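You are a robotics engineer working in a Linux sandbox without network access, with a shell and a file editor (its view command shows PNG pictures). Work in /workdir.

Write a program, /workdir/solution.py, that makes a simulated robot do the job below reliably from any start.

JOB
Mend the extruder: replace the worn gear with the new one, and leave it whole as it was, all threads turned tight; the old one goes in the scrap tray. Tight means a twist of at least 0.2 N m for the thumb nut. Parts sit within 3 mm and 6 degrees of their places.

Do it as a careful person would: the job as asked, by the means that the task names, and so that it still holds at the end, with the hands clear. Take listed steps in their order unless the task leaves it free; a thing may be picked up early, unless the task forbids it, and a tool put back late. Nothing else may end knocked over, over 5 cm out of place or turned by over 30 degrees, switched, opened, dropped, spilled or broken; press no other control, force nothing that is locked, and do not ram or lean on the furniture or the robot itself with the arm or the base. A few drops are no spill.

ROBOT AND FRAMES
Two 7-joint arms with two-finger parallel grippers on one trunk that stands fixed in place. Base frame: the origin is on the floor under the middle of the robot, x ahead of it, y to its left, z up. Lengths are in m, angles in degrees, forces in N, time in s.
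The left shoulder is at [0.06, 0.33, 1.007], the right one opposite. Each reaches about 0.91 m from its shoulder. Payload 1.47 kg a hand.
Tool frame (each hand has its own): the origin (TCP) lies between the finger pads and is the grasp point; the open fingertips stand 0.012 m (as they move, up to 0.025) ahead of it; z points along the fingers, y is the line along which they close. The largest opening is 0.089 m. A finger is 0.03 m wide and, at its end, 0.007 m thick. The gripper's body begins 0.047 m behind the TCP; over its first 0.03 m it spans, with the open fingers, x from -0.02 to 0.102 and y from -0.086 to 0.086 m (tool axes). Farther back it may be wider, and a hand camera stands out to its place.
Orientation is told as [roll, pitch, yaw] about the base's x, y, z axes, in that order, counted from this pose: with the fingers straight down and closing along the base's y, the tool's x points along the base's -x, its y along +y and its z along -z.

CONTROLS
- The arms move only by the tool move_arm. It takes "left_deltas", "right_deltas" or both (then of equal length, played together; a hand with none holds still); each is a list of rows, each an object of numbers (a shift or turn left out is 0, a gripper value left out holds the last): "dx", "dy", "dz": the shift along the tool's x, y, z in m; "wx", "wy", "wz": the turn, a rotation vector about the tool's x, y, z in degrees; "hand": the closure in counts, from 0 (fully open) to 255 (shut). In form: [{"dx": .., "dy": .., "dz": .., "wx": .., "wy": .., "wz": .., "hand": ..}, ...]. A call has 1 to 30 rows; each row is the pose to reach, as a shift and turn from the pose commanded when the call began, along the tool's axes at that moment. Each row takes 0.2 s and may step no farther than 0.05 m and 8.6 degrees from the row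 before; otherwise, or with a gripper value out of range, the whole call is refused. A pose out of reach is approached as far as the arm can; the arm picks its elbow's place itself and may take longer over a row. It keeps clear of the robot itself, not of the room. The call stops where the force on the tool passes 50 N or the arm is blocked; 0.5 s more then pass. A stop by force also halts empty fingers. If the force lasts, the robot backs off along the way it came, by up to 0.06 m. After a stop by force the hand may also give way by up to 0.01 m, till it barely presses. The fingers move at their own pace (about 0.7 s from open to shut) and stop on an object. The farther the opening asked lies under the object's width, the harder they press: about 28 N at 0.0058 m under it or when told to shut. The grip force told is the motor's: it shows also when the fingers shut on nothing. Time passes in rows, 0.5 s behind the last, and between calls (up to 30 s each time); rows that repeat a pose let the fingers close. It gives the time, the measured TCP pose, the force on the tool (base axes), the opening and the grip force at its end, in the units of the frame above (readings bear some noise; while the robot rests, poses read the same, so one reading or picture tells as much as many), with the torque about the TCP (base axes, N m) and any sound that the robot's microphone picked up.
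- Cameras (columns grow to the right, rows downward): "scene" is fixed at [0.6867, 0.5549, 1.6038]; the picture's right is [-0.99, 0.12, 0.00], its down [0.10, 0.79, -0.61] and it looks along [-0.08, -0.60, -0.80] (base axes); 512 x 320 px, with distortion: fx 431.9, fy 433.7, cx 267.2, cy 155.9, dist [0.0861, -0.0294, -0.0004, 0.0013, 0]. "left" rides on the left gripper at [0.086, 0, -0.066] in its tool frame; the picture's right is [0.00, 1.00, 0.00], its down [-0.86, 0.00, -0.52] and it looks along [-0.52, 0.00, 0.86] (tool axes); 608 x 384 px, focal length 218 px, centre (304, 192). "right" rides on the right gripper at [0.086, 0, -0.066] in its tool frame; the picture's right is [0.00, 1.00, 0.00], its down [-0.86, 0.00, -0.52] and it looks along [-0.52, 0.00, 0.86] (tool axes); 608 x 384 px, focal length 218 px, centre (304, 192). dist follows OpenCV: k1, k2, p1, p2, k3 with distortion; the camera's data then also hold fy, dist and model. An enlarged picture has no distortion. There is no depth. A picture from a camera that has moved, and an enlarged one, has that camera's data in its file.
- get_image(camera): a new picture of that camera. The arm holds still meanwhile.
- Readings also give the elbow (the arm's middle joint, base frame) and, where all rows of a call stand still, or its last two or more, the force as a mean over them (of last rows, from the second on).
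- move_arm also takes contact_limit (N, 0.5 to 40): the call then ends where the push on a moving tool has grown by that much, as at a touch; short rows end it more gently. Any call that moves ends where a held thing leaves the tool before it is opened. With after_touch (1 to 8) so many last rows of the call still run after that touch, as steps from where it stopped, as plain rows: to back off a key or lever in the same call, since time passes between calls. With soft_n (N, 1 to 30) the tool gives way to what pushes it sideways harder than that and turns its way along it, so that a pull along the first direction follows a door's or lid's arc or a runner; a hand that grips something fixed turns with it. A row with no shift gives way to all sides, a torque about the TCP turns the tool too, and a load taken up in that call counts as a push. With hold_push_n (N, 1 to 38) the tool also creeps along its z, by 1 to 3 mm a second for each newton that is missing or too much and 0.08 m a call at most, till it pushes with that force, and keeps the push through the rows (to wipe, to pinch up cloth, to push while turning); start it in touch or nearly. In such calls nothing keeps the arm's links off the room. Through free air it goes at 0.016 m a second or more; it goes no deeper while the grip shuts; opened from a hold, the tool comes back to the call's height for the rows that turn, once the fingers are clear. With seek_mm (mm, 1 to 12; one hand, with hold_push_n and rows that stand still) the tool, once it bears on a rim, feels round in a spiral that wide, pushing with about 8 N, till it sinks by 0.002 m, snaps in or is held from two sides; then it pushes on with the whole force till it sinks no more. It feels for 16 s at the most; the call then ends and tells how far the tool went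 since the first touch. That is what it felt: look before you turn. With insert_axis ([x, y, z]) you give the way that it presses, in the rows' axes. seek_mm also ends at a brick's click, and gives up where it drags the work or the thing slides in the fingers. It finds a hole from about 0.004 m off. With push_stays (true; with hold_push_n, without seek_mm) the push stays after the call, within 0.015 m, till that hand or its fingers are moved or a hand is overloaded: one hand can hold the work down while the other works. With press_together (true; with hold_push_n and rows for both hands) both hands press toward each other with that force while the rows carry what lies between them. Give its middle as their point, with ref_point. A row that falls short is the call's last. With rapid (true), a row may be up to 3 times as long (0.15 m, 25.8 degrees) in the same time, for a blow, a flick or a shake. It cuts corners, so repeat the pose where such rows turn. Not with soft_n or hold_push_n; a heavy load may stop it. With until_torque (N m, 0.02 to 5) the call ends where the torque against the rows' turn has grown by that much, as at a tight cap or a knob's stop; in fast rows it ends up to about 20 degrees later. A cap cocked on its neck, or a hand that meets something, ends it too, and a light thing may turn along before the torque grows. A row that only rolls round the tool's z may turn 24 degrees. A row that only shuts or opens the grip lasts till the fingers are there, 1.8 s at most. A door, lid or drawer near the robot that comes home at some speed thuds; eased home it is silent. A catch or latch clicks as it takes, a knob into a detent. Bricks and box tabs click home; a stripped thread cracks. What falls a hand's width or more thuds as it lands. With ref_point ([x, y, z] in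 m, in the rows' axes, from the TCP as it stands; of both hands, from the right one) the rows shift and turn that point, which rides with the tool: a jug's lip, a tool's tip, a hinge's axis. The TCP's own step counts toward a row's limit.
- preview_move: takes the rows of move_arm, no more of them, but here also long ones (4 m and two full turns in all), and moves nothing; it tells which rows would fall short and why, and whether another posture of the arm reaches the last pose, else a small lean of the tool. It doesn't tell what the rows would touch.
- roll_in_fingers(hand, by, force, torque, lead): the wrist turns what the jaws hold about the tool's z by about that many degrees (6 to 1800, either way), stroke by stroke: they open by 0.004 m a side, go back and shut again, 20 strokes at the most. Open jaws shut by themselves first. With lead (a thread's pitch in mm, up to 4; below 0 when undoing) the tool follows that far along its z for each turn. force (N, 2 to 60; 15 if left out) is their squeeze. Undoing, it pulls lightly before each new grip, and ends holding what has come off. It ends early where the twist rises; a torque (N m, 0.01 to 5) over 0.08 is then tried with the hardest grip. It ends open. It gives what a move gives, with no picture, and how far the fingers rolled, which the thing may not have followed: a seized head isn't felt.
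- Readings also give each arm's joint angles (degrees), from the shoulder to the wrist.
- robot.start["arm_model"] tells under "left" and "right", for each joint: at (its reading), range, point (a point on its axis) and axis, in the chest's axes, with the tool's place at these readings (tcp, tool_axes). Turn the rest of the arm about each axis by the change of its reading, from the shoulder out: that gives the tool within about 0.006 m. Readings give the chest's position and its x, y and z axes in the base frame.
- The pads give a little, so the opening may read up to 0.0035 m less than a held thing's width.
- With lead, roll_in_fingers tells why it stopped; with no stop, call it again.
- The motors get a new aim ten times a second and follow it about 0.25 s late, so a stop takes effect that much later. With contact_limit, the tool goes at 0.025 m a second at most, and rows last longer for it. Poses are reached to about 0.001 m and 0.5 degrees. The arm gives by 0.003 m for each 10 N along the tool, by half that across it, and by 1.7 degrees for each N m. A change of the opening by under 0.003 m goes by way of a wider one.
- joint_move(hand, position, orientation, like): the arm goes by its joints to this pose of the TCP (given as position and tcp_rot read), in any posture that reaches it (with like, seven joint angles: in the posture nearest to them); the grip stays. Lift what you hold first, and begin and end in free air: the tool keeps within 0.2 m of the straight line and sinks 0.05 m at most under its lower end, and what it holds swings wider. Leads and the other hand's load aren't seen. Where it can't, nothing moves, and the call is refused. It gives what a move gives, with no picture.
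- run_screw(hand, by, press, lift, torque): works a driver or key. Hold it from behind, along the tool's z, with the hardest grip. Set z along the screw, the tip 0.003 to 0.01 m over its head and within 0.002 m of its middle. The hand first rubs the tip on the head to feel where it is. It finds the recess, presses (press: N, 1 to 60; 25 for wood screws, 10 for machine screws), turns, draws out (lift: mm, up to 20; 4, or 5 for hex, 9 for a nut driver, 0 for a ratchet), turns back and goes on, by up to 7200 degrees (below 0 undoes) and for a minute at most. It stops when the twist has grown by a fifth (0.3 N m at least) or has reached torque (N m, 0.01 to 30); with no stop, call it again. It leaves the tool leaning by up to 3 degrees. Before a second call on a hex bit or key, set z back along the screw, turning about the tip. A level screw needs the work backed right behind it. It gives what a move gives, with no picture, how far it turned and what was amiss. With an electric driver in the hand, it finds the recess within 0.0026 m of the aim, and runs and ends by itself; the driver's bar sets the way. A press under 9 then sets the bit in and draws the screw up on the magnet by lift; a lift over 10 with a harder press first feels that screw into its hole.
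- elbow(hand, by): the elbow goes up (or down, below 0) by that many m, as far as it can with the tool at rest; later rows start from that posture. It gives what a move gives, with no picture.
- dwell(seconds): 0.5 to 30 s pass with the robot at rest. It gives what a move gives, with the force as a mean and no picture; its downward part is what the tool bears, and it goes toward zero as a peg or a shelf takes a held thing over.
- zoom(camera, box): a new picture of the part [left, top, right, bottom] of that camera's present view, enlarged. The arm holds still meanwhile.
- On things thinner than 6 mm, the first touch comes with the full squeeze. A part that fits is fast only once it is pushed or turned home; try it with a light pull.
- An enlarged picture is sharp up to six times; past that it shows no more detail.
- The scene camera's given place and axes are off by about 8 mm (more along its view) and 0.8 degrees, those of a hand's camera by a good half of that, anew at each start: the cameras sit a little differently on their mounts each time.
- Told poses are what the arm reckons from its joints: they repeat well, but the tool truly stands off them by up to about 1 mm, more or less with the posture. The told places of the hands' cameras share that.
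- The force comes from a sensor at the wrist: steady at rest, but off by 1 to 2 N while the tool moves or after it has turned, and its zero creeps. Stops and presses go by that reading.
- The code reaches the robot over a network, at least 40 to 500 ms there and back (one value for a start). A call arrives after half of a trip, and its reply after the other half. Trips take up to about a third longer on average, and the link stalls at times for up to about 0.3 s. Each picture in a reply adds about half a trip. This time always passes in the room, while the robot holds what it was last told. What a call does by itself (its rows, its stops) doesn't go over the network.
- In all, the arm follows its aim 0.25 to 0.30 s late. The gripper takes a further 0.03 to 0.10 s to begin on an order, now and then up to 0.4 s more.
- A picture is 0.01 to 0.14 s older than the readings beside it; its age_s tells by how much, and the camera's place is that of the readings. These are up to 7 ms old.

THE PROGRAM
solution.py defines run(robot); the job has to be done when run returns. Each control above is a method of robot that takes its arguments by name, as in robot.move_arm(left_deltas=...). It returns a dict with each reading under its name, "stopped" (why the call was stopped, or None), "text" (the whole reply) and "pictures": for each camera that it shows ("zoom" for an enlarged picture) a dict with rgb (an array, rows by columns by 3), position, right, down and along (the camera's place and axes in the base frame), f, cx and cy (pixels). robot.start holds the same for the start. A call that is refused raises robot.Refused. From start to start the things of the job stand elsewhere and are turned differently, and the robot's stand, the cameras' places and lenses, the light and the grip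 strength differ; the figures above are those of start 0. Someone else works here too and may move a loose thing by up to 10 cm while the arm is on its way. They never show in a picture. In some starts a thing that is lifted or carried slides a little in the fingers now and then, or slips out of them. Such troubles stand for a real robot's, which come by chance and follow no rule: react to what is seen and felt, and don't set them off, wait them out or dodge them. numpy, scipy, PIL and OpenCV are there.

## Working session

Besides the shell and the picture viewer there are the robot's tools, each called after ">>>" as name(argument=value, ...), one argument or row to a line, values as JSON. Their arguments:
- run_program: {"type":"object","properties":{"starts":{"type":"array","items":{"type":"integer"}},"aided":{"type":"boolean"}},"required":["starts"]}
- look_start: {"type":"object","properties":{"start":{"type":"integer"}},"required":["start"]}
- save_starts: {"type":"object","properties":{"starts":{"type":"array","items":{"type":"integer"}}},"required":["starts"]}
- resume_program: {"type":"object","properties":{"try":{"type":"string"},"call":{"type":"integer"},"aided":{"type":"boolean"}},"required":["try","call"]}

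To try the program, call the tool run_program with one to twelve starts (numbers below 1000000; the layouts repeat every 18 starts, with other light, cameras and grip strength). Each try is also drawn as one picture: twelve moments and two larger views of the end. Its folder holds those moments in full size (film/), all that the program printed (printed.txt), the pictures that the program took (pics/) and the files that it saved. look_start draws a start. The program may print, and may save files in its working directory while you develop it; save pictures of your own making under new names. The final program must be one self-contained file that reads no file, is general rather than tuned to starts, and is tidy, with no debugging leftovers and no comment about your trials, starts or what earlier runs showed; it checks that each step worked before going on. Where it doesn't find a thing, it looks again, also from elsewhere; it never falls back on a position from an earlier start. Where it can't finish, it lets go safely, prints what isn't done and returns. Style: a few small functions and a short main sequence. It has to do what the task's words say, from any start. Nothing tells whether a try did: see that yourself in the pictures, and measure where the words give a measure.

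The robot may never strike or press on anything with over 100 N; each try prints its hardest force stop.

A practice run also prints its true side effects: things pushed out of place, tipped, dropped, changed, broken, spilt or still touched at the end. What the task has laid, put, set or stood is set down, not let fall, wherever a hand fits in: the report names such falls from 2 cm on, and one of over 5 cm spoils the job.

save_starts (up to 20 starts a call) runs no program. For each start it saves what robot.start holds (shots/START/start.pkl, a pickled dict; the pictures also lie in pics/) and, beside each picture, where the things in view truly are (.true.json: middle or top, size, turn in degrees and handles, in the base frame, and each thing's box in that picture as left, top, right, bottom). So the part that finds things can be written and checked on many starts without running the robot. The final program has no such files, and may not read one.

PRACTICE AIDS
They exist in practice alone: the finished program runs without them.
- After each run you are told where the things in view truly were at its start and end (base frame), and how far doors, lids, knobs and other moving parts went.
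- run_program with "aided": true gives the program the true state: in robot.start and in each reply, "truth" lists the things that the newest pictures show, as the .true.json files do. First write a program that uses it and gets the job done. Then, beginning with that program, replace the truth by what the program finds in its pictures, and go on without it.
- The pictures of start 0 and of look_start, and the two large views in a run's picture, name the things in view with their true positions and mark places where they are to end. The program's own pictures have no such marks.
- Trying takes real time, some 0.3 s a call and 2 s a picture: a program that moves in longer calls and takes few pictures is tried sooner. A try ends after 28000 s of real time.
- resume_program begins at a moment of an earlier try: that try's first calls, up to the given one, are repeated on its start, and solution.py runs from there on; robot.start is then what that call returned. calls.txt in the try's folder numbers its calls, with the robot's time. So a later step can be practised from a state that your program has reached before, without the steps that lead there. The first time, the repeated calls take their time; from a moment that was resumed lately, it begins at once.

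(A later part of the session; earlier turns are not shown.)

>>> run_program(
  starts=[3,4,6,7,8,9,10,11,12,13,14,15],
  aided=true,
)

```text
start 3: the program ran to its end; ended at 488 s after 254 calls; force stops 0; side effects: none; picture: runs/009_start3/film.png
truly, at the start (base frame, m): new gear middle [0.762, 0.076, 0.754], turned 39.0 degrees; gear cover middle [0.642, 0.022, 0.826], turned -135.0 degrees; thumb nut middle [0.671, 0.027, 0.837], turned -135.0 degrees; worn gear middle [0.642, 0.022, 0.81], turned -135.0 degrees; scrap tray top [0.568, -0.094, 0.744], turned -135.0 degrees; scrap tray middle [0.568, -0.094, 0.749], turned -135.0 degrees
truly, at the end (base frame, m): new gear middle [0.643, 0.023, 0.81], turned -56.0 degrees; gear cover middle [0.643, 0.023, 0.826], turned -135.0 degrees; thumb nut middle [0.672, 0.028, 0.837], turned -36.0 degrees; worn gear middle [0.571, -0.093, 0.754], turned -151.0 degrees; scrap tray top [0.568, -0.094, 0.744], turned -135.0 degrees; extruder middle [0.643, 0.023, 0.788], turned -135.0 degrees; spares tray middle [0.74, 0.117, 0.745], turned -115.0 degrees; extruder leaflet middle [0.809, -0.141, 0.873], turned -139.0 degrees; scrap tray middle [0.568, -0.094, 0.749], turned -135.0 degrees; folded blue t-shirt middle [0.822, 0.309, 0.771], turned -134.0 degrees; folded blue t-shirt middle [0.832, 0.306, 0.75], turned -136.0 degrees
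The extruder is mended.
END t 487.7 calls 254

start 4: the program ran to its end; ended at 245 s after 119 calls; force stops 0; side effects: none; picture: runs/009_start4/film.png
truly, at the start (base frame, m): new gear middle [0.587, 0.177, 0.75], turned -71.0 degrees; gear cover middle [0.607, 0.058, 0.826], turned -135.0 degrees; thumb nut middle [0.636, 0.063, 0.837], turned -135.0 degrees; worn gear middle [0.607, 0.058, 0.81], turned -135.0 degrees; scrap tray top [0.532, -0.059, 0.744], turned -135.0 degrees; scrap tray middle [0.532, -0.059, 0.749], turned -135.0 degrees; extruder middle [0.607, 0.058, 0.788], turned -135.0 degrees; extruder leaflet middle [0.795, -0.082, 0.873], turned -128.0 degrees; folded blue t-shirt middle [0.787, 0.345, 0.771], turned -134.0 degrees; spares tray middle [0.723, 0.132, 0.745], turned -135.0 degrees
truly, at the end (base frame, m): new gear middle [0.587, 0.177, 0.75], turned -71.0 degrees; gear cover middle [0.607, 0.058, 0.826], turned -135.0 degrees; thumb nut middle [0.452, 0.163, 0.747], turned 9.0 degrees; worn gear middle [0.607, 0.058, 0.81], turned -135.0 degrees; scrap tray top [0.532, -0.059, 0.744], turned -135.0 degrees; extruder middle [0.607, 0.058, 0.788], turned -135.0 degrees; scrap tray middle [0.532, -0.059, 0.749], turned -135.0 degrees; spares tray middle [0.723, 0.132, 0.745], turned -135.0 degrees; folded blue t-shirt middle [0.787, 0.345, 0.771], turned -134.0 degrees; extruder leaflet middle [0.795, -0.082, 0.873], turned -128.0 degrees; folded blue t-shirt middle [0.796, 0.342, 0.75], turned -136.0 degrees
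Mishap: the hand met something on its way down.
TROUBLE the thumb nut has slipped out of the fingers {'new gear': ([0.587, 0.177, 0.75], -71.0, 0), 'gear cover': ([0.607, 0.058, 0.826], -135.0, 0), 
Mishap: the thumb nut has slipped out of the fingers.
TROUBLE the fingers met something at the thumb nut {'new gear': ([0.587, 0.177, 0.75], -71.0, 0), 'gear cover': ([0.607, 0.058, 0.826], -135.0, 0), 't
Mishap: the fingers met something at the thumb nut.
TROUBLE the fingers met something at the thumb nut {'new gear': ([0.587, 0.177, 0.75], -71.0, 0), 'gear cover': ([0.607, 0.058, 0.826], -135.0, 0), 't
Mishap: the fingers met something at the thumb nut.
TROUBLE the fingers met something at the thumb nut {'new gear': ([0.587, 0.177, 0.75], -71.0, 0), 'gear cover': ([0.607, 0.058, 0.826], -135.0, 0), 't
Mishap: the fingers met something at the thumb nut.
TROUBLE the fingers met something at the thumb nut {'new gear': ([0.587, 0.177, 0.75], -71.0, 0), 'gear cover': ([0.607, 0.058, 0.826], -135.0, 0), 't
Mishap: the fingers met something at the thumb nut.
Not done: take off the thumb nut, take off the cover, put the worn gear in the scrap tray, fit the new gear, fit the cover, screw the thumb nut on tig
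END t 244.8 calls 119

start 6: the program ran to its end; ended at 473 s after 263 calls; force stops 0; side effects: none; picture: runs/009_start6/film.png
truly, at the start (base frame, m): new gear middle [0.635, 0.111, 0.754], turned 148.0 degrees; gear cover middle [0.571, -0.048, 0.826], turned -135.0 degrees; thumb nut middle [0.6, -0.043, 0.837], turned -135.0 degrees; worn gear middle [0.571, -0.048, 0.81], turned -135.0 degrees; scrap tray top [0.497, -0.165, 0.744], turned -135.0 degrees; spares tray middle [0.639, 0.067, 0.745], turned -138.0 degrees; extruder middle [0.571, -0.048, 0.788], turned -135.0 degrees; scrap tray middle [0.497, -0.165, 0.749], turned -135.0 degrees; folded blue t-shirt middle [0.752, 0.239, 0.771], turned -134.0 degrees; folded blue t-shirt middle [0.761, 0.236, 0.75], turned -136.0 degrees
truly, at the end (base frame, m): new gear middle [0.572, -0.048, 0.81], turned -67.0 degrees; gear cover middle [0.572, -0.047, 0.826], turned -135.0 degrees; thumb nut middle [0.601, -0.043, 0.837], turned -141.0 degrees; worn gear middle [0.498, -0.165, 0.754], turned -151.0 degrees; scrap tray top [0.497, -0.165, 0.744], turned -135.0 degrees; extruder middle [0.572, -0.048, 0.788], turned -135.0 degrees; extruder leaflet middle [0.762, -0.181, 0.873], turned -135.0 degrees; spares tray middle [0.639, 0.067, 0.745], turned -138.0 degrees; scrap tray middle [0.497, -0.165, 0.749], turned -135.0 degrees; folded blue t-shirt middle [0.752, 0.239, 0.771], turned -134.0 degrees; folded blue t-shirt middle [0.761, 0.236, 0.75], turned -136.0 degrees
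TROUBLE the cover did not go down onto its seat {'new gear': ([0.572, -0.048, 0.81], -67.0, 0), 'gear cover': ([0.572, -0.048, 0.838], -135.0, 1), 'th
Mishap: the cover did not go down onto its seat.
The extruder is mended.
END t 472.8 calls 263

start 7: the program ran to its end; ended at 486 s after 282 calls; force stops 0; side effects: none; picture: runs/009_start7/film.png
truly, at the start (base frame, m): new gear middle [0.522, 0.076, 0.75], turned 84.0 degrees; gear cover middle [0.438, 0.07, 0.826], turned -90.0 degrees; thumb nut middle [0.455, 0.094, 0.837], turned -90.0 degrees; worn gear middle [0.438, 0.07, 0.81], turned -90.0 degrees; scrap tray top [0.468, -0.065, 0.744], turned -90.0 degrees; scrap tray middle [0.468, -0.065, 0.749], turned -90.0 degrees; extruder middle [0.438, 0.07, 0.788], turned -90.0 degrees; spares tray middle [0.468, 0.205, 0.745], turned -90.0 degrees; folded blue t-shirt middle [0.363, 0.4, 0.771], turned -89.0 degrees; folded blue t-shirt middle [0.371, 0.405, 0.75], turned -91.0 degrees; extruder leaflet middle [0.705, 0.086, 0.873], turned -78.0 degrees
truly, at the end (base frame, m): new gear middle [0.439, 0.07, 0.81], turned -56.0 degrees; gear cover middle [0.439, 0.07, 0.826], turned -91.0 degrees; thumb nut middle [0.456, 0.094, 0.837], turned -36.0 degrees; worn gear middle [0.467, -0.066, 0.754], turned -106.0 degrees; scrap tray top [0.468, -0.065, 0.744], turned -90.0 degrees; extruder middle [0.439, 0.07, 0.788], turned -90.0 degrees; spares tray middle [0.468, 0.205, 0.745], turned -90.0 degrees; scrap tray middle [0.468, -0.065, 0.749], turned -90.0 degrees; extruder leaflet middle [0.705, 0.086, 0.873], turned -78.0 degrees; folded blue t-shirt middle [0.363, 0.4, 0.771], turned -89.0 degrees; folded blue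 t-shirt middle [0.371, 0.405, 0.75], turned -91.0 degrees
TROUBLE a move was cut short (stopped in row 3 (left hand): the held thing left the tool; the commanded pose is now the measured one) {'new gear': ([0
Mishap: a move was cut short (stopped in row 3 (left hand): the held thing left the tool; the commanded pose is now the measured one).
TROUBLE the cover has slipped out of the fingers {'new gear': ([0.439, 0.07, 0.81], -56.0, 0), 'gear cover': ([0.312, 0.119, 0.744], -74.0, 0), 'thumb
Mishap: the cover has slipped out of the fingers.
The extruder is mended.
END t 485.5 calls 282

start 8: the program ran to its end; ended at 526 s after 306 calls; force stops 0; side effects: none; picture: runs/009_start8/film.png
truly, at the start (base frame, m): new gear middle [0.613, 0.13, 0.75], turned -24.0 degrees; gear cover middle [0.642, 0.022, 0.826], turned -135.0 degrees; thumb nut middle [0.671, 0.027, 0.837], turned -135.0 degrees; worn gear middle [0.642, 0.022, 0.81], turned -135.0 degrees; scrap tray top [0.568, -0.094, 0.744], turned -135.0 degrees; extruder middle [0.642, 0.022, 0.788], turned -135.0 degrees; scrap tray middle [0.568, -0.094, 0.749], turned -135.0 degrees; spares tray middle [0.759, 0.097, 0.745], turned -135.0 degrees
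truly, at the end (base frame, m): new gear middle [0.643, 0.022, 0.81], turned -173.0 degrees; gear cover middle [0.643, 0.022, 0.826], turned -136.0 degrees; thumb nut middle [0.672, 0.027, 0.837], turned -136.0 degrees; worn gear middle [0.569, -0.095, 0.754], turned -137.0 degrees; scrap tray top [0.568, -0.094, 0.744], turned -135.0 degrees; extruder middle [0.643, 0.022, 0.788], turned -136.0 degrees; extruder leaflet middle [0.837, -0.099, 0.873], turned -131.0 degrees; scrap tray middle [0.568, -0.094, 0.749], turned -135.0 degrees; spares tray middle [0.759, 0.097, 0.745], turned -135.0 degrees; folded blue t-shirt middle [0.822, 0.309, 0.771], turned -134.0 degrees; folded blue t-shirt middle [0.832, 0.306, 0.75], turned -136.0 degrees
TROUBLE a move was cut short (stopped in row 4 (right hand): the held thing left the tool; the commanded pose is now the measured one) {'new gear': ([
Mishap: a move was cut short (stopped in row 4 (right hand): the held thing left the tool; the commanded pose is now the measured one).
The extruder is mended.
END t 526.4 calls 306

start 9: the program ran to its end; ended at 373 s after 240 calls; force stops 0; side effects: ex gear worn was dropped, not set down; picture: runs/009_start9/film.png
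truly, at the start (base frame, m): new gear middle [0.392, 0.019, 0.75], turned -80.0 degrees; gear cover middle [0.536, -0.013, 0.826], turned -135.0 degrees; thumb nut middle [0.565, -0.008, 0.837], turned -135.0 degrees; worn gear middle [0.536, -0.013, 0.81], turned -135.0 degrees; scrap tray top [0.462, -0.129, 0.744], turned -135.0 degrees; scrap tray middle [0.462, -0.129, 0.749], turned -135.0 degrees; extruder middle [0.536, -0.013, 0.788], turned -135.0 degrees; spares tray middle [0.653, 0.061, 0.745], turned -135.0 degrees; extruder leaflet middle [0.742, -0.148, 0.873], turned -141.0 degrees; folded blue t-shirt middle [0.716, 0.274, 0.771], turned -134.0 degrees; folded blue t-shirt middle [0.726, 0.271, 0.75], turned -136.0 degrees
truly, at the end (base frame, m): new gear middle [0.392, 0.019, 0.75], turned -80.0 degrees; gear cover middle [0.52, 0.133, 0.744], turned -120.0 degrees; thumb nut middle [0.452, 0.072, 0.747], turned -119.0 degrees; worn gear middle [0.437, -0.099, 0.754], turned -89.0 degrees; scrap tray top [0.461, -0.129, 0.744], turned -135.0 degrees; extruder middle [0.536, -0.013, 0.788], turned -135.0 degrees; scrap tray middle [0.461, -0.129, 0.749], turned -135.0 degrees; spares tray middle [0.653, 0.061, 0.745], turned -135.0 degrees; extruder leaflet middle [0.742, -0.148, 0.873], turned -141.0 degrees; folded blue t-shirt middle [0.716, 0.274, 0.771], turned -134.0 degrees; folded blue t-shirt middle [0.726, 0.271, 0.75], turned -136.0 degrees
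Mishap: the hand met something on its way down.
TROUBLE the worn gear has slipped out of the fingers {'new gear': ([0.392, 0.019, 0.75], -80.0, 0), 'gear cover': ([0.52, 0.133, 0.744], -120.0, 0), '
Mishap: the worn gear has slipped out of the fingers.
TROUBLE the worn gear is nowhere to be seen {'new gear': ([0.392, 0.019, 0.75], -80.0, 0), 'gear cover': ([0.52, 0.133, 0.744], -120.0, 0), 'thumb nut
Mishap: the worn gear is nowhere to be seen.
TROUBLE the worn gear is nowhere to be seen {'new gear': ([0.392, 0.019, 0.75], -80.0, 0), 'gear cover': ([0.52, 0.133, 0.744], -120.0, 0), 'thumb nut
Mishap: the worn gear is nowhere to be seen.
TROUBLE the worn gear is nowhere to be seen {'new gear': ([0.392, 0.019, 0.75], -80.0, 0), 'gear cover': ([0.52, 0.133, 0.744], -120.0, 0), 'thumb nut
Mishap: the worn gear is nowhere to be seen.
TROUBLE the worn gear is nowhere to be seen {'new gear': ([0.392, 0.019, 0.75], -80.0, 0), 'gear cover': ([0.52, 0.133, 0.744], -120.0, 0), 'thumb nut
Mishap: the worn gear is nowhere to be seen.
Not done: put the worn gear in the scrap tray, fit the new gear, fit the cover, screw the thumb nut on tight.
END t 373.1 calls 240

start 10: the program ran to its end; ended at 436 s after 252 calls; force stops 0; side effects: none; picture: runs/009_start10/film.png
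truly, at the start (base frame, m): new gear middle [0.532, 0.074, 0.75], turned -103.0 degrees; gear cover middle [0.438, 0.07, 0.826], turned -90.0 degrees; thumb nut middle [0.455, 0.094, 0.837], turned -90.0 degrees; worn gear middle [0.438, 0.07, 0.81], turned -90.0 degrees; scrap tray top [0.468, -0.065, 0.744], turned -90.0 degrees; scrap tray middle [0.468, -0.065, 0.749], turned -90.0 degrees; extruder middle [0.438, 0.07, 0.788], turned -90.0 degrees; spares tray middle [0.468, 0.205, 0.745], turned -90.0 degrees; extruder leaflet middle [0.727, 0.096, 0.873], turned -86.0 degrees; folded blue t-shirt middle [0.362, 0.4, 0.771], turned -89.0 degrees; folded blue t-shirt middle [0.371, 0.405, 0.75], turned -91.0 degrees
truly, at the end (base frame, m): new gear middle [0.438, 0.071, 0.81], turned 78.0 degrees; gear cover middle [0.438, 0.072, 0.826], turned -89.0 degrees; thumb nut middle [0.455, 0.095, 0.837], turned 135.0 degrees; worn gear middle [0.465, -0.065, 0.754], turned -105.0 degrees; scrap tray top [0.468, -0.065, 0.744], turned -90.0 degrees; extruder middle [0.439, 0.071, 0.788], turned -90.0 degrees; spares tray middle [0.468, 0.205, 0.745], turned -90.0 degrees; scrap tray middle [0.468, -0.065, 0.749], turned -90.0 degrees; extruder leaflet middle [0.727, 0.096, 0.873], turned -86.0 degrees; folded blue t-shirt middle [0.362, 0.4, 0.771], turned -89.0 degrees; folded blue t-shirt middle [0.371, 0.405, 0.75], turned -91.0 degrees
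The extruder is mended.
END t 436.0 calls 252

start 11: the program ran to its end; ended at 456 s after 270 calls; force stops 0; side effects: none; picture: runs/009_start11/film.png
truly, at the start (base frame, m): new gear middle [0.742, 0.056, 0.75], turned 73.0 degrees; gear cover middle [0.571, 0.023, 0.826], turned -135.0 degrees; thumb nut middle [0.6, 0.027, 0.837], turned -135.0 degrees; worn gear middle [0.571, 0.023, 0.81], turned -135.0 degrees; scrap tray top [0.497, -0.094, 0.744], turned -135.0 degrees; scrap tray middle [0.497, -0.094, 0.749], turned -135.0 degrees; extruder middle [0.571, 0.023, 0.788], turned -135.0 degrees; extruder leaflet middle [0.758, -0.131, 0.873], turned -130.0 degrees; spares tray middle [0.688, 0.097, 0.745], turned -135.0 degrees
truly, at the end (base frame, m): new gear middle [0.572, 0.023, 0.81], turned -79.0 degrees; gear cover middle [0.573, 0.023, 0.826], turned -135.0 degrees; thumb nut middle [0.601, 0.028, 0.837], turned 148.0 degrees; worn gear middle [0.498, -0.094, 0.754], turned -166.0 degrees; scrap tray top [0.497, -0.094, 0.744], turned -135.0 degrees; extruder middle [0.572, 0.023, 0.788], turned -135.0 degrees; spares tray middle [0.689, 0.094, 0.745], turned -136.0 degrees; extruder leaflet middle [0.758, -0.131, 0.873], turned -130.0 degrees; scrap tray middle [0.497, -0.094, 0.749], turned -135.0 degrees; folded blue t-shirt middle [0.752, 0.309, 0.771], turned -134.0 degrees; folded blue t-shirt middle [0.761, 0.306, 0.75], turned -136.0 degrees
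TROUBLE the new gear did not come away {'new gear': ([0.744, 0.056, 0.75], 85.0, 0), 'gear cover': ([0.428, 0.033, 0.744], -150.0, 0), 'thumb nut': ([
Mishap: the new gear did not come away.
The extruder is mended.
END t 456.0 calls 270

start 12: the program ran to its end; ended at 419 s after 253 calls; force stops 0; side effects: none; picture: runs/009_start12/film.png
truly, at the start (base frame, m): new gear middle [0.427, 0.138, 0.754], turned 90.0 degrees; gear cover middle [0.488, 0.02, 0.826], turned -90.0 degrees; thumb nut middle [0.505, 0.044, 0.837], turned -90.0 degrees; worn gear middle [0.488, 0.02, 0.81], turned -90.0 degrees; scrap tray top [0.518, -0.115, 0.744], turned -90.0 degrees; spares tray middle [0.452, 0.156, 0.745], turned -81.0 degrees; folded blue t-shirt middle [0.412, 0.35, 0.771], turned -89.0 degrees; extruder middle [0.488, 0.02, 0.788], turned -90.0 degrees; folded blue t-shirt middle [0.421, 0.355, 0.75], turned -91.0 degrees; extruder leaflet middle [0.743, 0.077, 0.873], turned -103.0 degrees; scrap tray middle [0.518, -0.115, 0.749], turned -90.0 degrees
truly, at the end (base frame, m): new gear middle [0.489, 0.02, 0.81], turned 79.0 degrees; gear cover middle [0.489, 0.021, 0.826], turned -90.0 degrees; thumb nut middle [0.506, 0.044, 0.837], turned -127.0 degrees; worn gear middle [0.516, -0.114, 0.754], turned -105.0 degrees; scrap tray top [0.518, -0.115, 0.744], turned -90.0 degrees; extruder middle [0.489, 0.02, 0.788], turned -91.0 degrees; spares tray middle [0.452, 0.156, 0.745], turned -81.0 degrees; extruder leaflet middle [0.743, 0.077, 0.873], turned -103.0 degrees; scrap tray middle [0.518, -0.115, 0.749], turned -90.0 degrees; folded blue t-shirt middle [0.412, 0.35, 0.771], turned -89.0 degrees
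The extruder is mended.
END t 419.0 calls 253

start 13: the program ran to its end; ended at 513 s after 253 calls; force stops 0; side effects: none; picture: runs/009_start13/film.png
truly, at the start (base frame, m): new gear middle [0.581, 0.157, 0.754], turned 149.0 degrees; gear cover middle [0.536, -0.013, 0.826], turned -135.0 degrees; thumb nut middle [0.565, -0.008, 0.837], turned -135.0 degrees; worn gear middle [0.536, -0.013, 0.81], turned -135.0 degrees; scrap tray top [0.462, -0.129, 0.744], turned -135.0 degrees; scrap tray middle [0.462, -0.129, 0.749], turned -135.0 degrees; extruder middle [0.536, -0.013, 0.788], turned -135.0 degrees; spares tray middle [0.603, 0.13, 0.745], turned -139.0 degrees
truly, at the end (base frame, m): new gear middle [0.536, -0.012, 0.81], turned 133.0 degrees; gear cover middle [0.536, -0.012, 0.826], turned -135.0 degrees; thumb nut middle [0.565, -0.008, 0.837], turned -44.0 degrees; worn gear middle [0.461, -0.13, 0.754], turned -165.0 degrees; scrap tray top [0.462, -0.129, 0.744], turned -135.0 degrees; extruder middle [0.536, -0.013, 0.788], turned -135.0 degrees; extruder leaflet middle [0.745, -0.154, 0.873], turned -146.0 degrees; spares tray middle [0.604, 0.13, 0.745], turned -139.0 degrees; scrap tray middle [0.462, -0.129, 0.749], turned -135.0 degrees; folded blue t-shirt middle [0.716, 0.274, 0.771], turned -134.0 degrees; folded blue t-shirt middle [0.725, 0.271, 0.75], turned -136.0 degrees
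The extruder is mended.
END t 512.5 calls 253

start 14: the program ran to its end; ended at 439 s after 253 calls; force stops 0; side effects: none; picture: runs/009_start14/film.png
truly, at the start (base frame, m): new gear middle [0.732, -0.023, 0.75], turned -3.0 degrees; gear cover middle [0.536, -0.084, 0.826], turned -135.0 degrees; thumb nut middle [0.565, -0.079, 0.837], turned -135.0 degrees; worn gear middle [0.536, -0.084, 0.81], turned -135.0 degrees; scrap tray top [0.462, -0.2, 0.744], turned -135.0 degrees; scrap tray middle [0.462, -0.2, 0.749], turned -135.0 degrees; extruder middle [0.536, -0.084, 0.788], turned -135.0 degrees; spares tray middle [0.653, -0.009, 0.745], turned -135.0 degrees
truly, at the end (base frame, m): new gear middle [0.537, -0.084, 0.81], turned 152.0 degrees; gear cover middle [0.537, -0.084, 0.826], turned -136.0 degrees; thumb nut middle [0.566, -0.079, 0.837], turned -140.0 degrees; worn gear middle [0.46, -0.2, 0.754], turned -150.0 degrees; scrap tray top [0.462, -0.2, 0.744], turned -135.0 degrees; extruder middle [0.537, -0.084, 0.788], turned -136.0 degrees; spares tray middle [0.653, -0.009, 0.745], turned -135.0 degrees; extruder leaflet middle [0.774, -0.17, 0.873], turned -137.0 degrees; scrap tray middle [0.462, -0.2, 0.749], turned -135.0 degrees; folded blue t-shirt middle [0.716, 0.203, 0.771], turned -134.0 degrees; folded blue t-shirt middle [0.726, 0.2, 0.75], turned -136.0 degrees
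The extruder is mended.
END t 438.9 calls 253

start 15: the program ran to its end; ended at 584 s after 301 calls; force stops 0; side effects: none; picture: runs/009_start15/film.png
truly, at the start (base frame, m): new gear middle [0.741, -0.014, 0.75], turned 69.0 degrees; gear cover middle [0.642, 0.022, 0.826], turned -135.0 degrees; thumb nut middle [0.671, 0.027, 0.837], turned -135.0 degrees; worn gear middle [0.642, 0.022, 0.81], turned -135.0 degrees; scrap tray top [0.568, -0.094, 0.744], turned -135.0 degrees; scrap tray middle [0.568, -0.094, 0.749], turned -135.0 degrees; extruder middle [0.642, 0.022, 0.788], turned -135.0 degrees
truly, at the end (base frame, m): new gear middle [0.643, 0.022, 0.81], turned 87.0 degrees; gear cover middle [0.643, 0.022, 0.826], turned -135.0 degrees; thumb nut middle [0.672, 0.027, 0.837], turned -100.0 degrees; worn gear middle [0.569, -0.094, 0.754], turned -150.0 degrees; scrap tray top [0.568, -0.094, 0.744], turned -135.0 degrees; extruder middle [0.643, 0.022, 0.788], turned -135.0 degrees; spares tray middle [0.759, 0.097, 0.745], turned -135.0 degrees; extruder leaflet middle [0.86, -0.096, 0.873], turned -139.0 degrees; scrap tray middle [0.568, -0.094, 0.749], turned -135.0 degrees; folded blue t-shirt middle [0.822, 0.309, 0.771], turned -134.0 degrees; folded blue t-shirt middle [0.832, 0.306, 0.75], turned -136.0 degrees
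TROUBLE the hand met something on its way down {'new gear': ([0.643, 0.14, 0.75], 81.0, 0), 'gear cover': ([0.496, 0.021, 0.744], -135.0, 0), 'thumb n
Mishap: the hand met something on its way down.
TROUBLE the new gear has slipped out of the fingers {'new gear': ([0.643, 0.14, 0.75], 81.0, 0), 'gear cover': ([0.496, 0.021, 0.744], -135.0, 0), 'th
Mishap: the new gear has slipped out of the fingers.
TROUBLE the new gear did not go down onto its seat {'new gear': ([0.643, 0.022, 0.827], 86.0, 0), 'gear cover': ([0.496, 0.021, 0.744], -135.0, 0), 't
Mishap: the new gear did not go down onto its seat.
TROUBLE the fingers did not close on the thumb nut {'new gear': ([0.643, 0.022, 0.81], 87.0, 0), 'gear cover': ([0.643, 0.022, 0.826], -135.0, 0), 'th
Mishap: the fingers did not close on the thumb nut.
The extruder is mended.
END t 583.6 calls 301
```

```bash
cd /workdir; ls dev runs; wc -l dev/*.py; cat lg.sh
```

```text
dev:
C1.npy
build.sh
dbg.py
f.py
geo.py
hand.py
head.py
job.py
seeing.py
solution_008.py
t1.py
t2.py
t3.py
t4.py
t5.py
t6.py
t7.py
t8.py
t9.py
util.py
x1.py

runs:
002_start0
003_start1
004_start1
005_start1
006_start0
006_start5
007_start1
008_start0
008_start1
008_start2
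008_start5
009_start10
009_start11
009_start12
009_start13
009_start14
009_start15
009_start3
009_start4
009_start6
009_start7
009_start8
009_start9
    76 dev/dbg.py
    25 dev/f.py
   255 dev/geo.py
   171 dev/hand.py
     5 dev/head.py
   585 dev/job.py
    78 dev/seeing.py
  1074 dev/solution_008.py
    15 dev/t1.py
    25 dev/t2.py
    17 dev/t3.py
    27 dev/t4.py
    28 dev/t5.py
    17 dev/t6.py
    20 dev/t7.py
    13 dev/t8.py
    13 dev/t9.py
    52 dev/util.py
    11 dev/x1.py
  2507 total
#!/bin/bash
sed -e 's/stopped in row/row/; s/the force on the tool changed by as much as was asked.*/touch/; s/ bias.*//; s/<run//g; s/(left hand)//; s/(right hand)//; s/contact_limit/cl/' runs/$1/log.txt
```

```bash
cd /workdir/dev; cat head.py geo.py seeing.py
```

```text
"""Mends the extruder: nut off, cover off, worn gear to the scrap tray, new gear on, cover on, nut tight.

One arm does the work. Things are spotted by colour and then measured by laying their edges on
enlarged pictures of the hand's camera, anew before every grasp and every fitting.
"""
from collections import deque

import cv2
import numpy as np
from scipy import ndimage
from scipy.spatial.transform import Rotation

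MM = 0.001
UP = np.array([0.0, 0.0, 1.0])


# ---------------------------------------------------------------- poses (4 x 4 matrices)

def pose(position=(0, 0, 0), turn=(0, 0, 0)):
    """A pose from a position and a rotation vector in degrees."""
    T = np.eye(4)
    T[:3, :3] = Rotation.from_rotvec(turn, degrees=True).as_matrix()
    T[:3, 3] = position
    return T


def shifted(T, by):
    return pose(by) @ T


def spin(degrees):
    return pose(turn=(0, 0, degrees))


def turn_of(T):
    return Rotation.from_matrix(T[:3, :3]).as_rotvec(degrees=True)


def yaw_of(T):
    return np.degrees(np.arctan2(T[1, 0], T[0, 0]))


def wrap(angle, period=360):
    return (angle + period / 2) % period - period / 2


def carry(T, points):
    return np.asarray(points, float) @ T[:3, :3].T + T[:3, 3]


inv = np.linalg.inv
FINGERS_DOWN = pose(turn=(0, 180, 0))


def tool_pose(position, yaw):
    return pose(position, (0, 0, yaw)) @ FINGERS_DOWN


# ---------------------------------------------------------------- shapes, given in mm

class Prism:
    """A convex outline drawn out along z. A clear one hides nothing, a blank one shows no edges."""

    def __init__(self, outline, z0, z1, clear=False, blank=False):
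        outline, n = np.array(outline, float) * MM, len(outline)
        low, high = (np.c_[outline, np.full(n, z * MM)] for z in (z0, z1))
        side = np.roll(low, -1, 0) - low
        outward = np.cross(side, UP) / np.linalg.norm(side, axis=1, keepdims=True)
        self.normals = np.r_[outward, [-UP, UP]]
        self.offsets = np.r_[(outward * low).sum(1), -z0 * MM, z1 * MM]
        k = np.arange(n)
        self.starts = np.r_[low, high, low]
        self.spans = np.r_[side, side, high - low]
        self.faces = np.c_[np.r_[k, k, k], np.r_[[n] * n, [n + 1] * n, (k - 1) % n]]
        self.smooth = np.r_[[clear] * 2 * n, [clear or n > 8] * n]
        self.clear, self.blank = clear, blank

    def edges(self, eye, spacing):
        """Points on the edges that face the eye, and their directions."""
        facing = (self.normals @ eye > self.offsets)[self.faces].sum(1)
        shown = (facing == 1) | ((facing == 2) & ~self.smooth)
        starts, spans = self.starts[shown], self.spans[shown]
        lengths = np.linalg.norm(spans, axis=1)
        ends = np.cumsum(lengths)
        along = np.arange(spacing / 2, ends[-1], spacing)
        k = np.searchsorted(ends, along)
        part = 1 - (ends[k] - along) / lengths[k]
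        return starts[k] + spans[k] * part[:, None], spans[k] / lengths[k, None]

    def distance(self, points):
        return (points @ self.normals.T - self.offsets).max(-1)

    def hides(self, eye, points):
        rate = (points - eye) @ self.normals.T + 1e-12
        t = (self.offsets - 0.05 * MM - self.normals @ eye) / rate
        return np.where(rate < 0, t, 0).max(1) < np.where(rate > 0, t, 1).min(1)


def disc(radius, z0, z1, at=(0, 0), sides=32, **kind):
    a = np.arange(sides) * 2 * np.pi / sides
    return Prism(np.c_[np.cos(a), np.sin(a)] * radius + at, z0, z1, **kind)


def block(length, width, z0, z1, at=(0, 0), rounded=0, **kind):
    a = np.radians([90 * k + step for k in range(4) for step in ((0, 30, 60, 90) if rounded else (45,))])
    corners = np.repeat([(1, 1), (-1, 1), (-1, -1), (1, -1)], len(a) // 4, 0)
    outline = corners * (length / 2 - rounded, width / 2 - rounded) + np.c_[np.cos(a), np.sin(a)] * rounded
    return Prism(outline + at, z0, z1, **kind)


# ---------------------------------------------------------------- pictures

class View:
    """A picture with its camera's pose, and what is known to stand in the way in it."""

    def __init__(self, picture, correction=np.eye(4)):
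        self.rgb, self.f = picture["rgb"], picture["f"]
        self.centre = np.array([picture["cx"], picture["cy"]]) - 0.5
        told = pose(picture["position"])
        axes = np.c_[picture["right"], picture["down"], picture["along"]]
        told[:3, :3] = Rotation.from_matrix(axes).as_matrix()
        self.camera = told @ correction
        self.eye = self.camera[:3, 3]
        self.in_the_way, self.slopes = [], {}
        self.gain = np.ones(self.rgb.shape[:2] + (1,), np.float32)

    def pixels(self, points):
        p = (np.asarray(points) - self.eye) @ self.camera[:3, :3]
        return self.f * p[..., :2] / np.maximum(p[..., 2:], 1e-3) + self.centre

    def on_level(self, pixels, height):
        """Where the rays through these pixels meet the level plane of that height."""
        flat = (np.asarray(pixels, float) - self.centre) / self.f
        rays = np.concatenate([flat, np.ones_like(flat[..., :1])], -1) @ self.camera[:3, :3].T
        return self.eye + rays * (height - self.eye[2]) / rays[..., 2:]

    def pixel_size(self, point):
        return (point - self.eye) @ self.camera[:3, 2] / self.f

    def edges(self, shape, T, spacing=4):
        """The shape's visible edge points and directions, in its own frame."""
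        eye = carry(inv(T), self.eye)
        spacing *= self.pixel_size(T[:3, 3])
        points, along = map(np.concatenate, zip(*(p.edges(eye, spacing) for p in shape if not p.blank)))
        uv = self.pixels(carry(T, points))
        seen = ((uv > 3) & (uv < np.array(self.rgb.shape[1::-1]) - 4)).all(1)
        for other, place in [(shape, T)] + self.in_the_way:
            for prism in other:
                if not prism.clear:
                    seen &= ~prism.hides(carry(inv(place), self.eye), carry(inv(place) @ T, points))
        return points[seen], along[seen]

    def normals(self, points, along):
        t = self.pixels(points + 1e-4 * along) - self.pixels(points)
        return t[..., ::-1] * (1, -1) / (np.linalg.norm(t, axis=-1, keepdims=True) + 1e-9)

    def gradients(self, blur):
        if blur not in self.slopes:
            soft = cv2.GaussianBlur(np.log(self.rgb.astype(np.float32) + 25), (0, 0), 0.7)
            slopes = [np.gradient(soft, axis=k) * self.gain * 2.5 * blur for k in (1, 0)]
            self.slopes[blur] = [cv2.GaussianBlur(g, (0, 0), np.sqrt(blur ** 2 - 0.5)) for g in slopes]
        return self.slopes[blur]

    def bring_out_faint_edges(self, but=False):
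        """For a clear thing: raises the contrast, and blanks the edges of what is known to lie behind it."""
        blank = np.zeros(self.rgb.shape[:2], bool) | but
        for shape, T in self.in_the_way:
            u, v = self.pixels(carry(T, self.edges(shape, T, spacing=1)[0])).round().astype(int).T
            blank[v, u] = True
        self.gain = np.float32(2.5) * ~ndimage.binary_dilation(blank, iterations=4)[..., None]

    def hidden(self):
        """The pixels that the known things cover."""
        mask = np.zeros(self.rgb.shape[:2], np.uint8)
        for shape, T in self.in_the_way:
            for prism in shape:
                corners = np.clip(self.pixels(carry(T, prism.starts)), -5000, 5000)
                cv2.fillConvexPoly(mask, cv2.convexHull(corners.round().astype(np.int32)), 1)
        return ndimage.binary_dilation(mask, iterations=2)


def sample(image, uv):
    uv = uv.astype(np.float32)
    return cv2.remap(image, uv[..., 0], uv[..., 1], cv2.INTER_LINEAR)


def sharpness(gradients, uv, normals):
    """How clearly an edge runs across these normals at these pixels, from 0 to 1."""
    gx, gy = (sample(g, uv) for g in gradients)
    nx, ny = normals[..., :1].astype(np.float32), normals[..., 1:].astype(np.float32)
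    across = np.linalg.norm(gx * nx + gy * ny, axis=-1)
    along = np.linalg.norm(gx * ny - gy * nx, axis=-1)
    step = np.maximum(across - along, 0)
    return step / (step + 0.15)


def search(view, shape, T, shifts, blur):
    """The shift of T that lays the shape's edges best on the picture's: its score and the pose."""
    points, along = view.edges(shape, T, spacing=8)
    if len(points) < 10:
        return 0.0, T
    points, along = carry(T, points), along @ T[:3, :3].T
    uv = view.pixels(points + shifts[:, None])
    score = sharpness(view.gradients(blur), uv, view.normals(points, along)).mean(1)
    return score.max(), shifted(T, shifts[score.argmax()])


def refine(view, shape, T, freedom):
    """Draws a shape's edges onto the picture's. freedom: the likely error of T along (mm) and about
    (degrees) its own axes. Gives the pose and the share of the edges that were found."""
    start, gradients = T, view.gradients(1.0)
    scale = np.r_[[MM] * 3, [1] * 3] * freedom
    change, steps = np.zeros(6), np.arange(-12, 12.1, 0.5)
    moved = lambda c: start @ pose((c * scale)[:3], (c * scale)[3:])
    for width in (5, 4, 3, 2, 1.5, 1, 1, 0.8):
        points, along = view.edges(shape, T)
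        if len(points) < 10:
            return start, 0.0
        uv = view.pixels(carry(T, points))
        normals = view.normals(carry(T, points), along @ T[:3, :3].T)
        edge = sharpness(gradients, uv[:, None] + steps[:, None] * normals[:, None], normals[:, None])
        peak = (edge == ndimage.maximum_filter1d(edge, 5, axis=1)) * edge ** 2
        slope = np.stack([((view.pixels(carry(moved(change + 0.01 * e), points)) - uv) * normals).sum(1) * 100
                          for e in np.eye(6)], 1)
        step = np.zeros(6)
        for _ in range(4):
            pull = peak * np.exp(-0.5 * ((steps - (slope @ step)[:, None]) / width) ** 2)
            pull /= pull.sum(1, keepdims=True) + 0.04
            stiffness = slope.T * pull.sum(1) @ slope
            prior = 4 * width ** 2
            step = np.linalg.solve(stiffness + prior * np.eye(6), slope.T @ (pull @ steps) - prior * change)
        change = change + step
        T = moved(change)
    found = peak[:, np.abs(steps) <= 1.5].max(1) > 0.08
    counted = found | (sample(view.gain, uv[None])[0] > 0)
    unhidden = len(shape[0].edges(carry(inv(T), view.eye), 4 * view.pixel_size(T[:3, 3]))[0])
    return T, found.sum() / max(counted.sum(), 0.4 * unhidden)


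def locate(view, shape, T, reach, depth, freedom, turns=(np.eye(4),)):
    """Searches round T, by reach on the level and by depth along the line of sight, in each of the turns."""
    ray = T[:3, 3] - view.eye
    distance, pixel = np.linalg.norm(ray), view.pixel_size(T[:3, 3])
    radius = max(np.linalg.norm(prism.starts[:, :2], axis=1).max() for prism in shape)
    starts = [T @ turn for turn in turns]
    if shape[0].clear:
        view.bring_out_faint_edges()
    while True:
        blur = max(2.0, reach / pixel / 10)
        step = 1.5 * blur * pixel
        stride = step * distance / radius
        level = np.linspace(-reach, reach, 2 * int(np.ceil(reach / step)) + 1)
        deep = np.linspace(-depth, depth, 2 * int(np.ceil(depth / stride)) + 1)
        x, y, d = np.array(np.meshgrid(level, level, deep)).reshape(3, -1)
        shifts = np.c_[x, y, 0 * x] + d[:, None] * ray / distance
        starts = [best for _, best in sorted((search(view, shape, start, shifts, blur) for start in starts),
                                             key=lambda found: -found[0])[:3]]
        if blur == 2.0:
            return max((refine(view, shape, start, freedom) for start in starts), key=lambda found: found[1])
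        reach, depth = 1.5 * step, min(depth, stride)


# ---------------------------------------------------------------- the bench as a map

def colours(rgb):
    """Masks of what the pixels show, with the light evened out on the green bench."""
    soft = cv2.GaussianBlur(rgb.astype(np.float32) + 1, (0, 0), 0.8)
    r, g, b = soft.transpose(2, 0, 1)
    greenish = (g > r) & (g > 1.08 * b) & (g > 0.57 * (r + b)) & (g < 0.8 * (r + b)) & (g > 50)
    if greenish.any():
        soft *= (115, 145, 110) / np.median(soft[greenish], 0)
    r, g, b = soft.transpose(2, 0, 1)
    masks = {"bench": (g > 1.12 * r) & (g > 1.12 * b) & (g < 1.6 * r) & (g < 1.7 * b) & (g > 50),
             "red": (r > 1.7 * g) & (r > 1.9 * b) & (r > 55),
             "blue": (b > 1.5 * r) & (b > 1.1 * g),
             "brass": (g > 1.9 * b) & (r > 0.95 * g) & (r < 1.7 * g) & (r > 45)}
    masks["dark"] = (soft.max(2) < 75) & ~np.any(list(masks.values()), 0)
    masks["other"] = ndimage.binary_opening(~(masks["bench"] | masks["red"] | masks["blue"]), iterations=2)
    return masks


def blobs(view, mask, height, smallest, largest):
    """The middles of the mask's patches whose area on that level lies within the bounds, largest first."""
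    contours, _ = cv2.findContours(mask.astype(np.uint8), cv2.RETR_LIST, cv2.CHAIN_APPROX_SIMPLE)
    found = []
    for contour in contours:
        outline = view.on_level(contour[:, 0], height)[:, :2].astype(np.float32)
        area = cv2.contourArea(cv2.convexHull(outline))
        if smallest < area < largest and cv2.contourArea(contour, oriented=True) < 0:
            found.append((area, np.r_[cv2.minAreaRect(outline)[0], height]))
    return [middle for _, middle in sorted(found, key=lambda blob: -blob[0])]


class Bench:
    """What lies where on the bench, seen from above."""
    CELL, CORNER, SIZE = 0.004, np.array([0.1, -0.6]), (250, 300)
    UNKNOWN, FREE, BLUE, RED = range(4)

    def __init__(self, height):
        self.height = height
        self.cells = self.CORNER + self.CELL * np.indices(self.SIZE).transpose(1, 2, 0)
        self.kind = np.zeros(self.SIZE, int)

    def update(self, view, within):
        masks = colours(view.rgb)
        kind = np.select([view.hidden(), masks["bench"], masks["blue"], masks["red"]],
                         [-1, self.FREE, self.BLUE, self.RED], self.UNKNOWN)
        points = np.dstack([self.cells, np.full(self.SIZE, self.height)])
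        u, v = view.pixels(points).transpose(2, 0, 1)
        seen = ndimage.map_coordinates(kind, (v, u), order=0, cval=-1)
        near = np.linalg.norm(points - view.eye, axis=2) < within
        self.kind = np.where((seen >= 0) & near, seen, self.kind)

    def relief(self, extruder):
        """How high things may stand. Whatever is wide and no tray rises like the leaning leaflet."""
        grown = lambda mask, by: ndimage.distance_transform_edt(~mask) * self.CELL <= by
        wide = lambda mask, half: grown(~grown(~mask, half), half)
        blue = self.kind == self.BLUE
        strange = (self.kind == self.UNKNOWN) & (self.away(extruder) > 0.08)
        strange = wide(strange, 0.025) | wide(blue | strange, 0.06)
        slope = np.where(strange, 0.02 + 1.4 * self.CELL * ndimage.distance_transform_edt(strange), 0)
        heights = np.max([np.minimum(slope, 0.28), 0.010 * blue, 0.018 * (self.kind == self.RED)], 0)
        return ndimage.grey_dilation(heights, 3)

    def read(self, layer, points):
        index = np.rint((np.asarray(points)[..., :2] - self.CORNER) / self.CELL).astype(int)
        return layer[tuple(np.moveaxis(np.clip(index, 0, np.array(self.SIZE) - 1), -1, 0))]

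    def shows(self, kind, middle, radius):
        """Whether the bench is of that kind all round a point."""
        return np.mean(self.kind[self.away(middle) < radius] == kind) > 0.8

    def away(self, point):
        return np.linalg.norm(self.cells - point[:2], axis=2)

    def room(self):
        """For each cell, how far the bare bench goes round it."""
        return ndimage.distance_transform_edt(self.kind == self.FREE) * self.CELL
```

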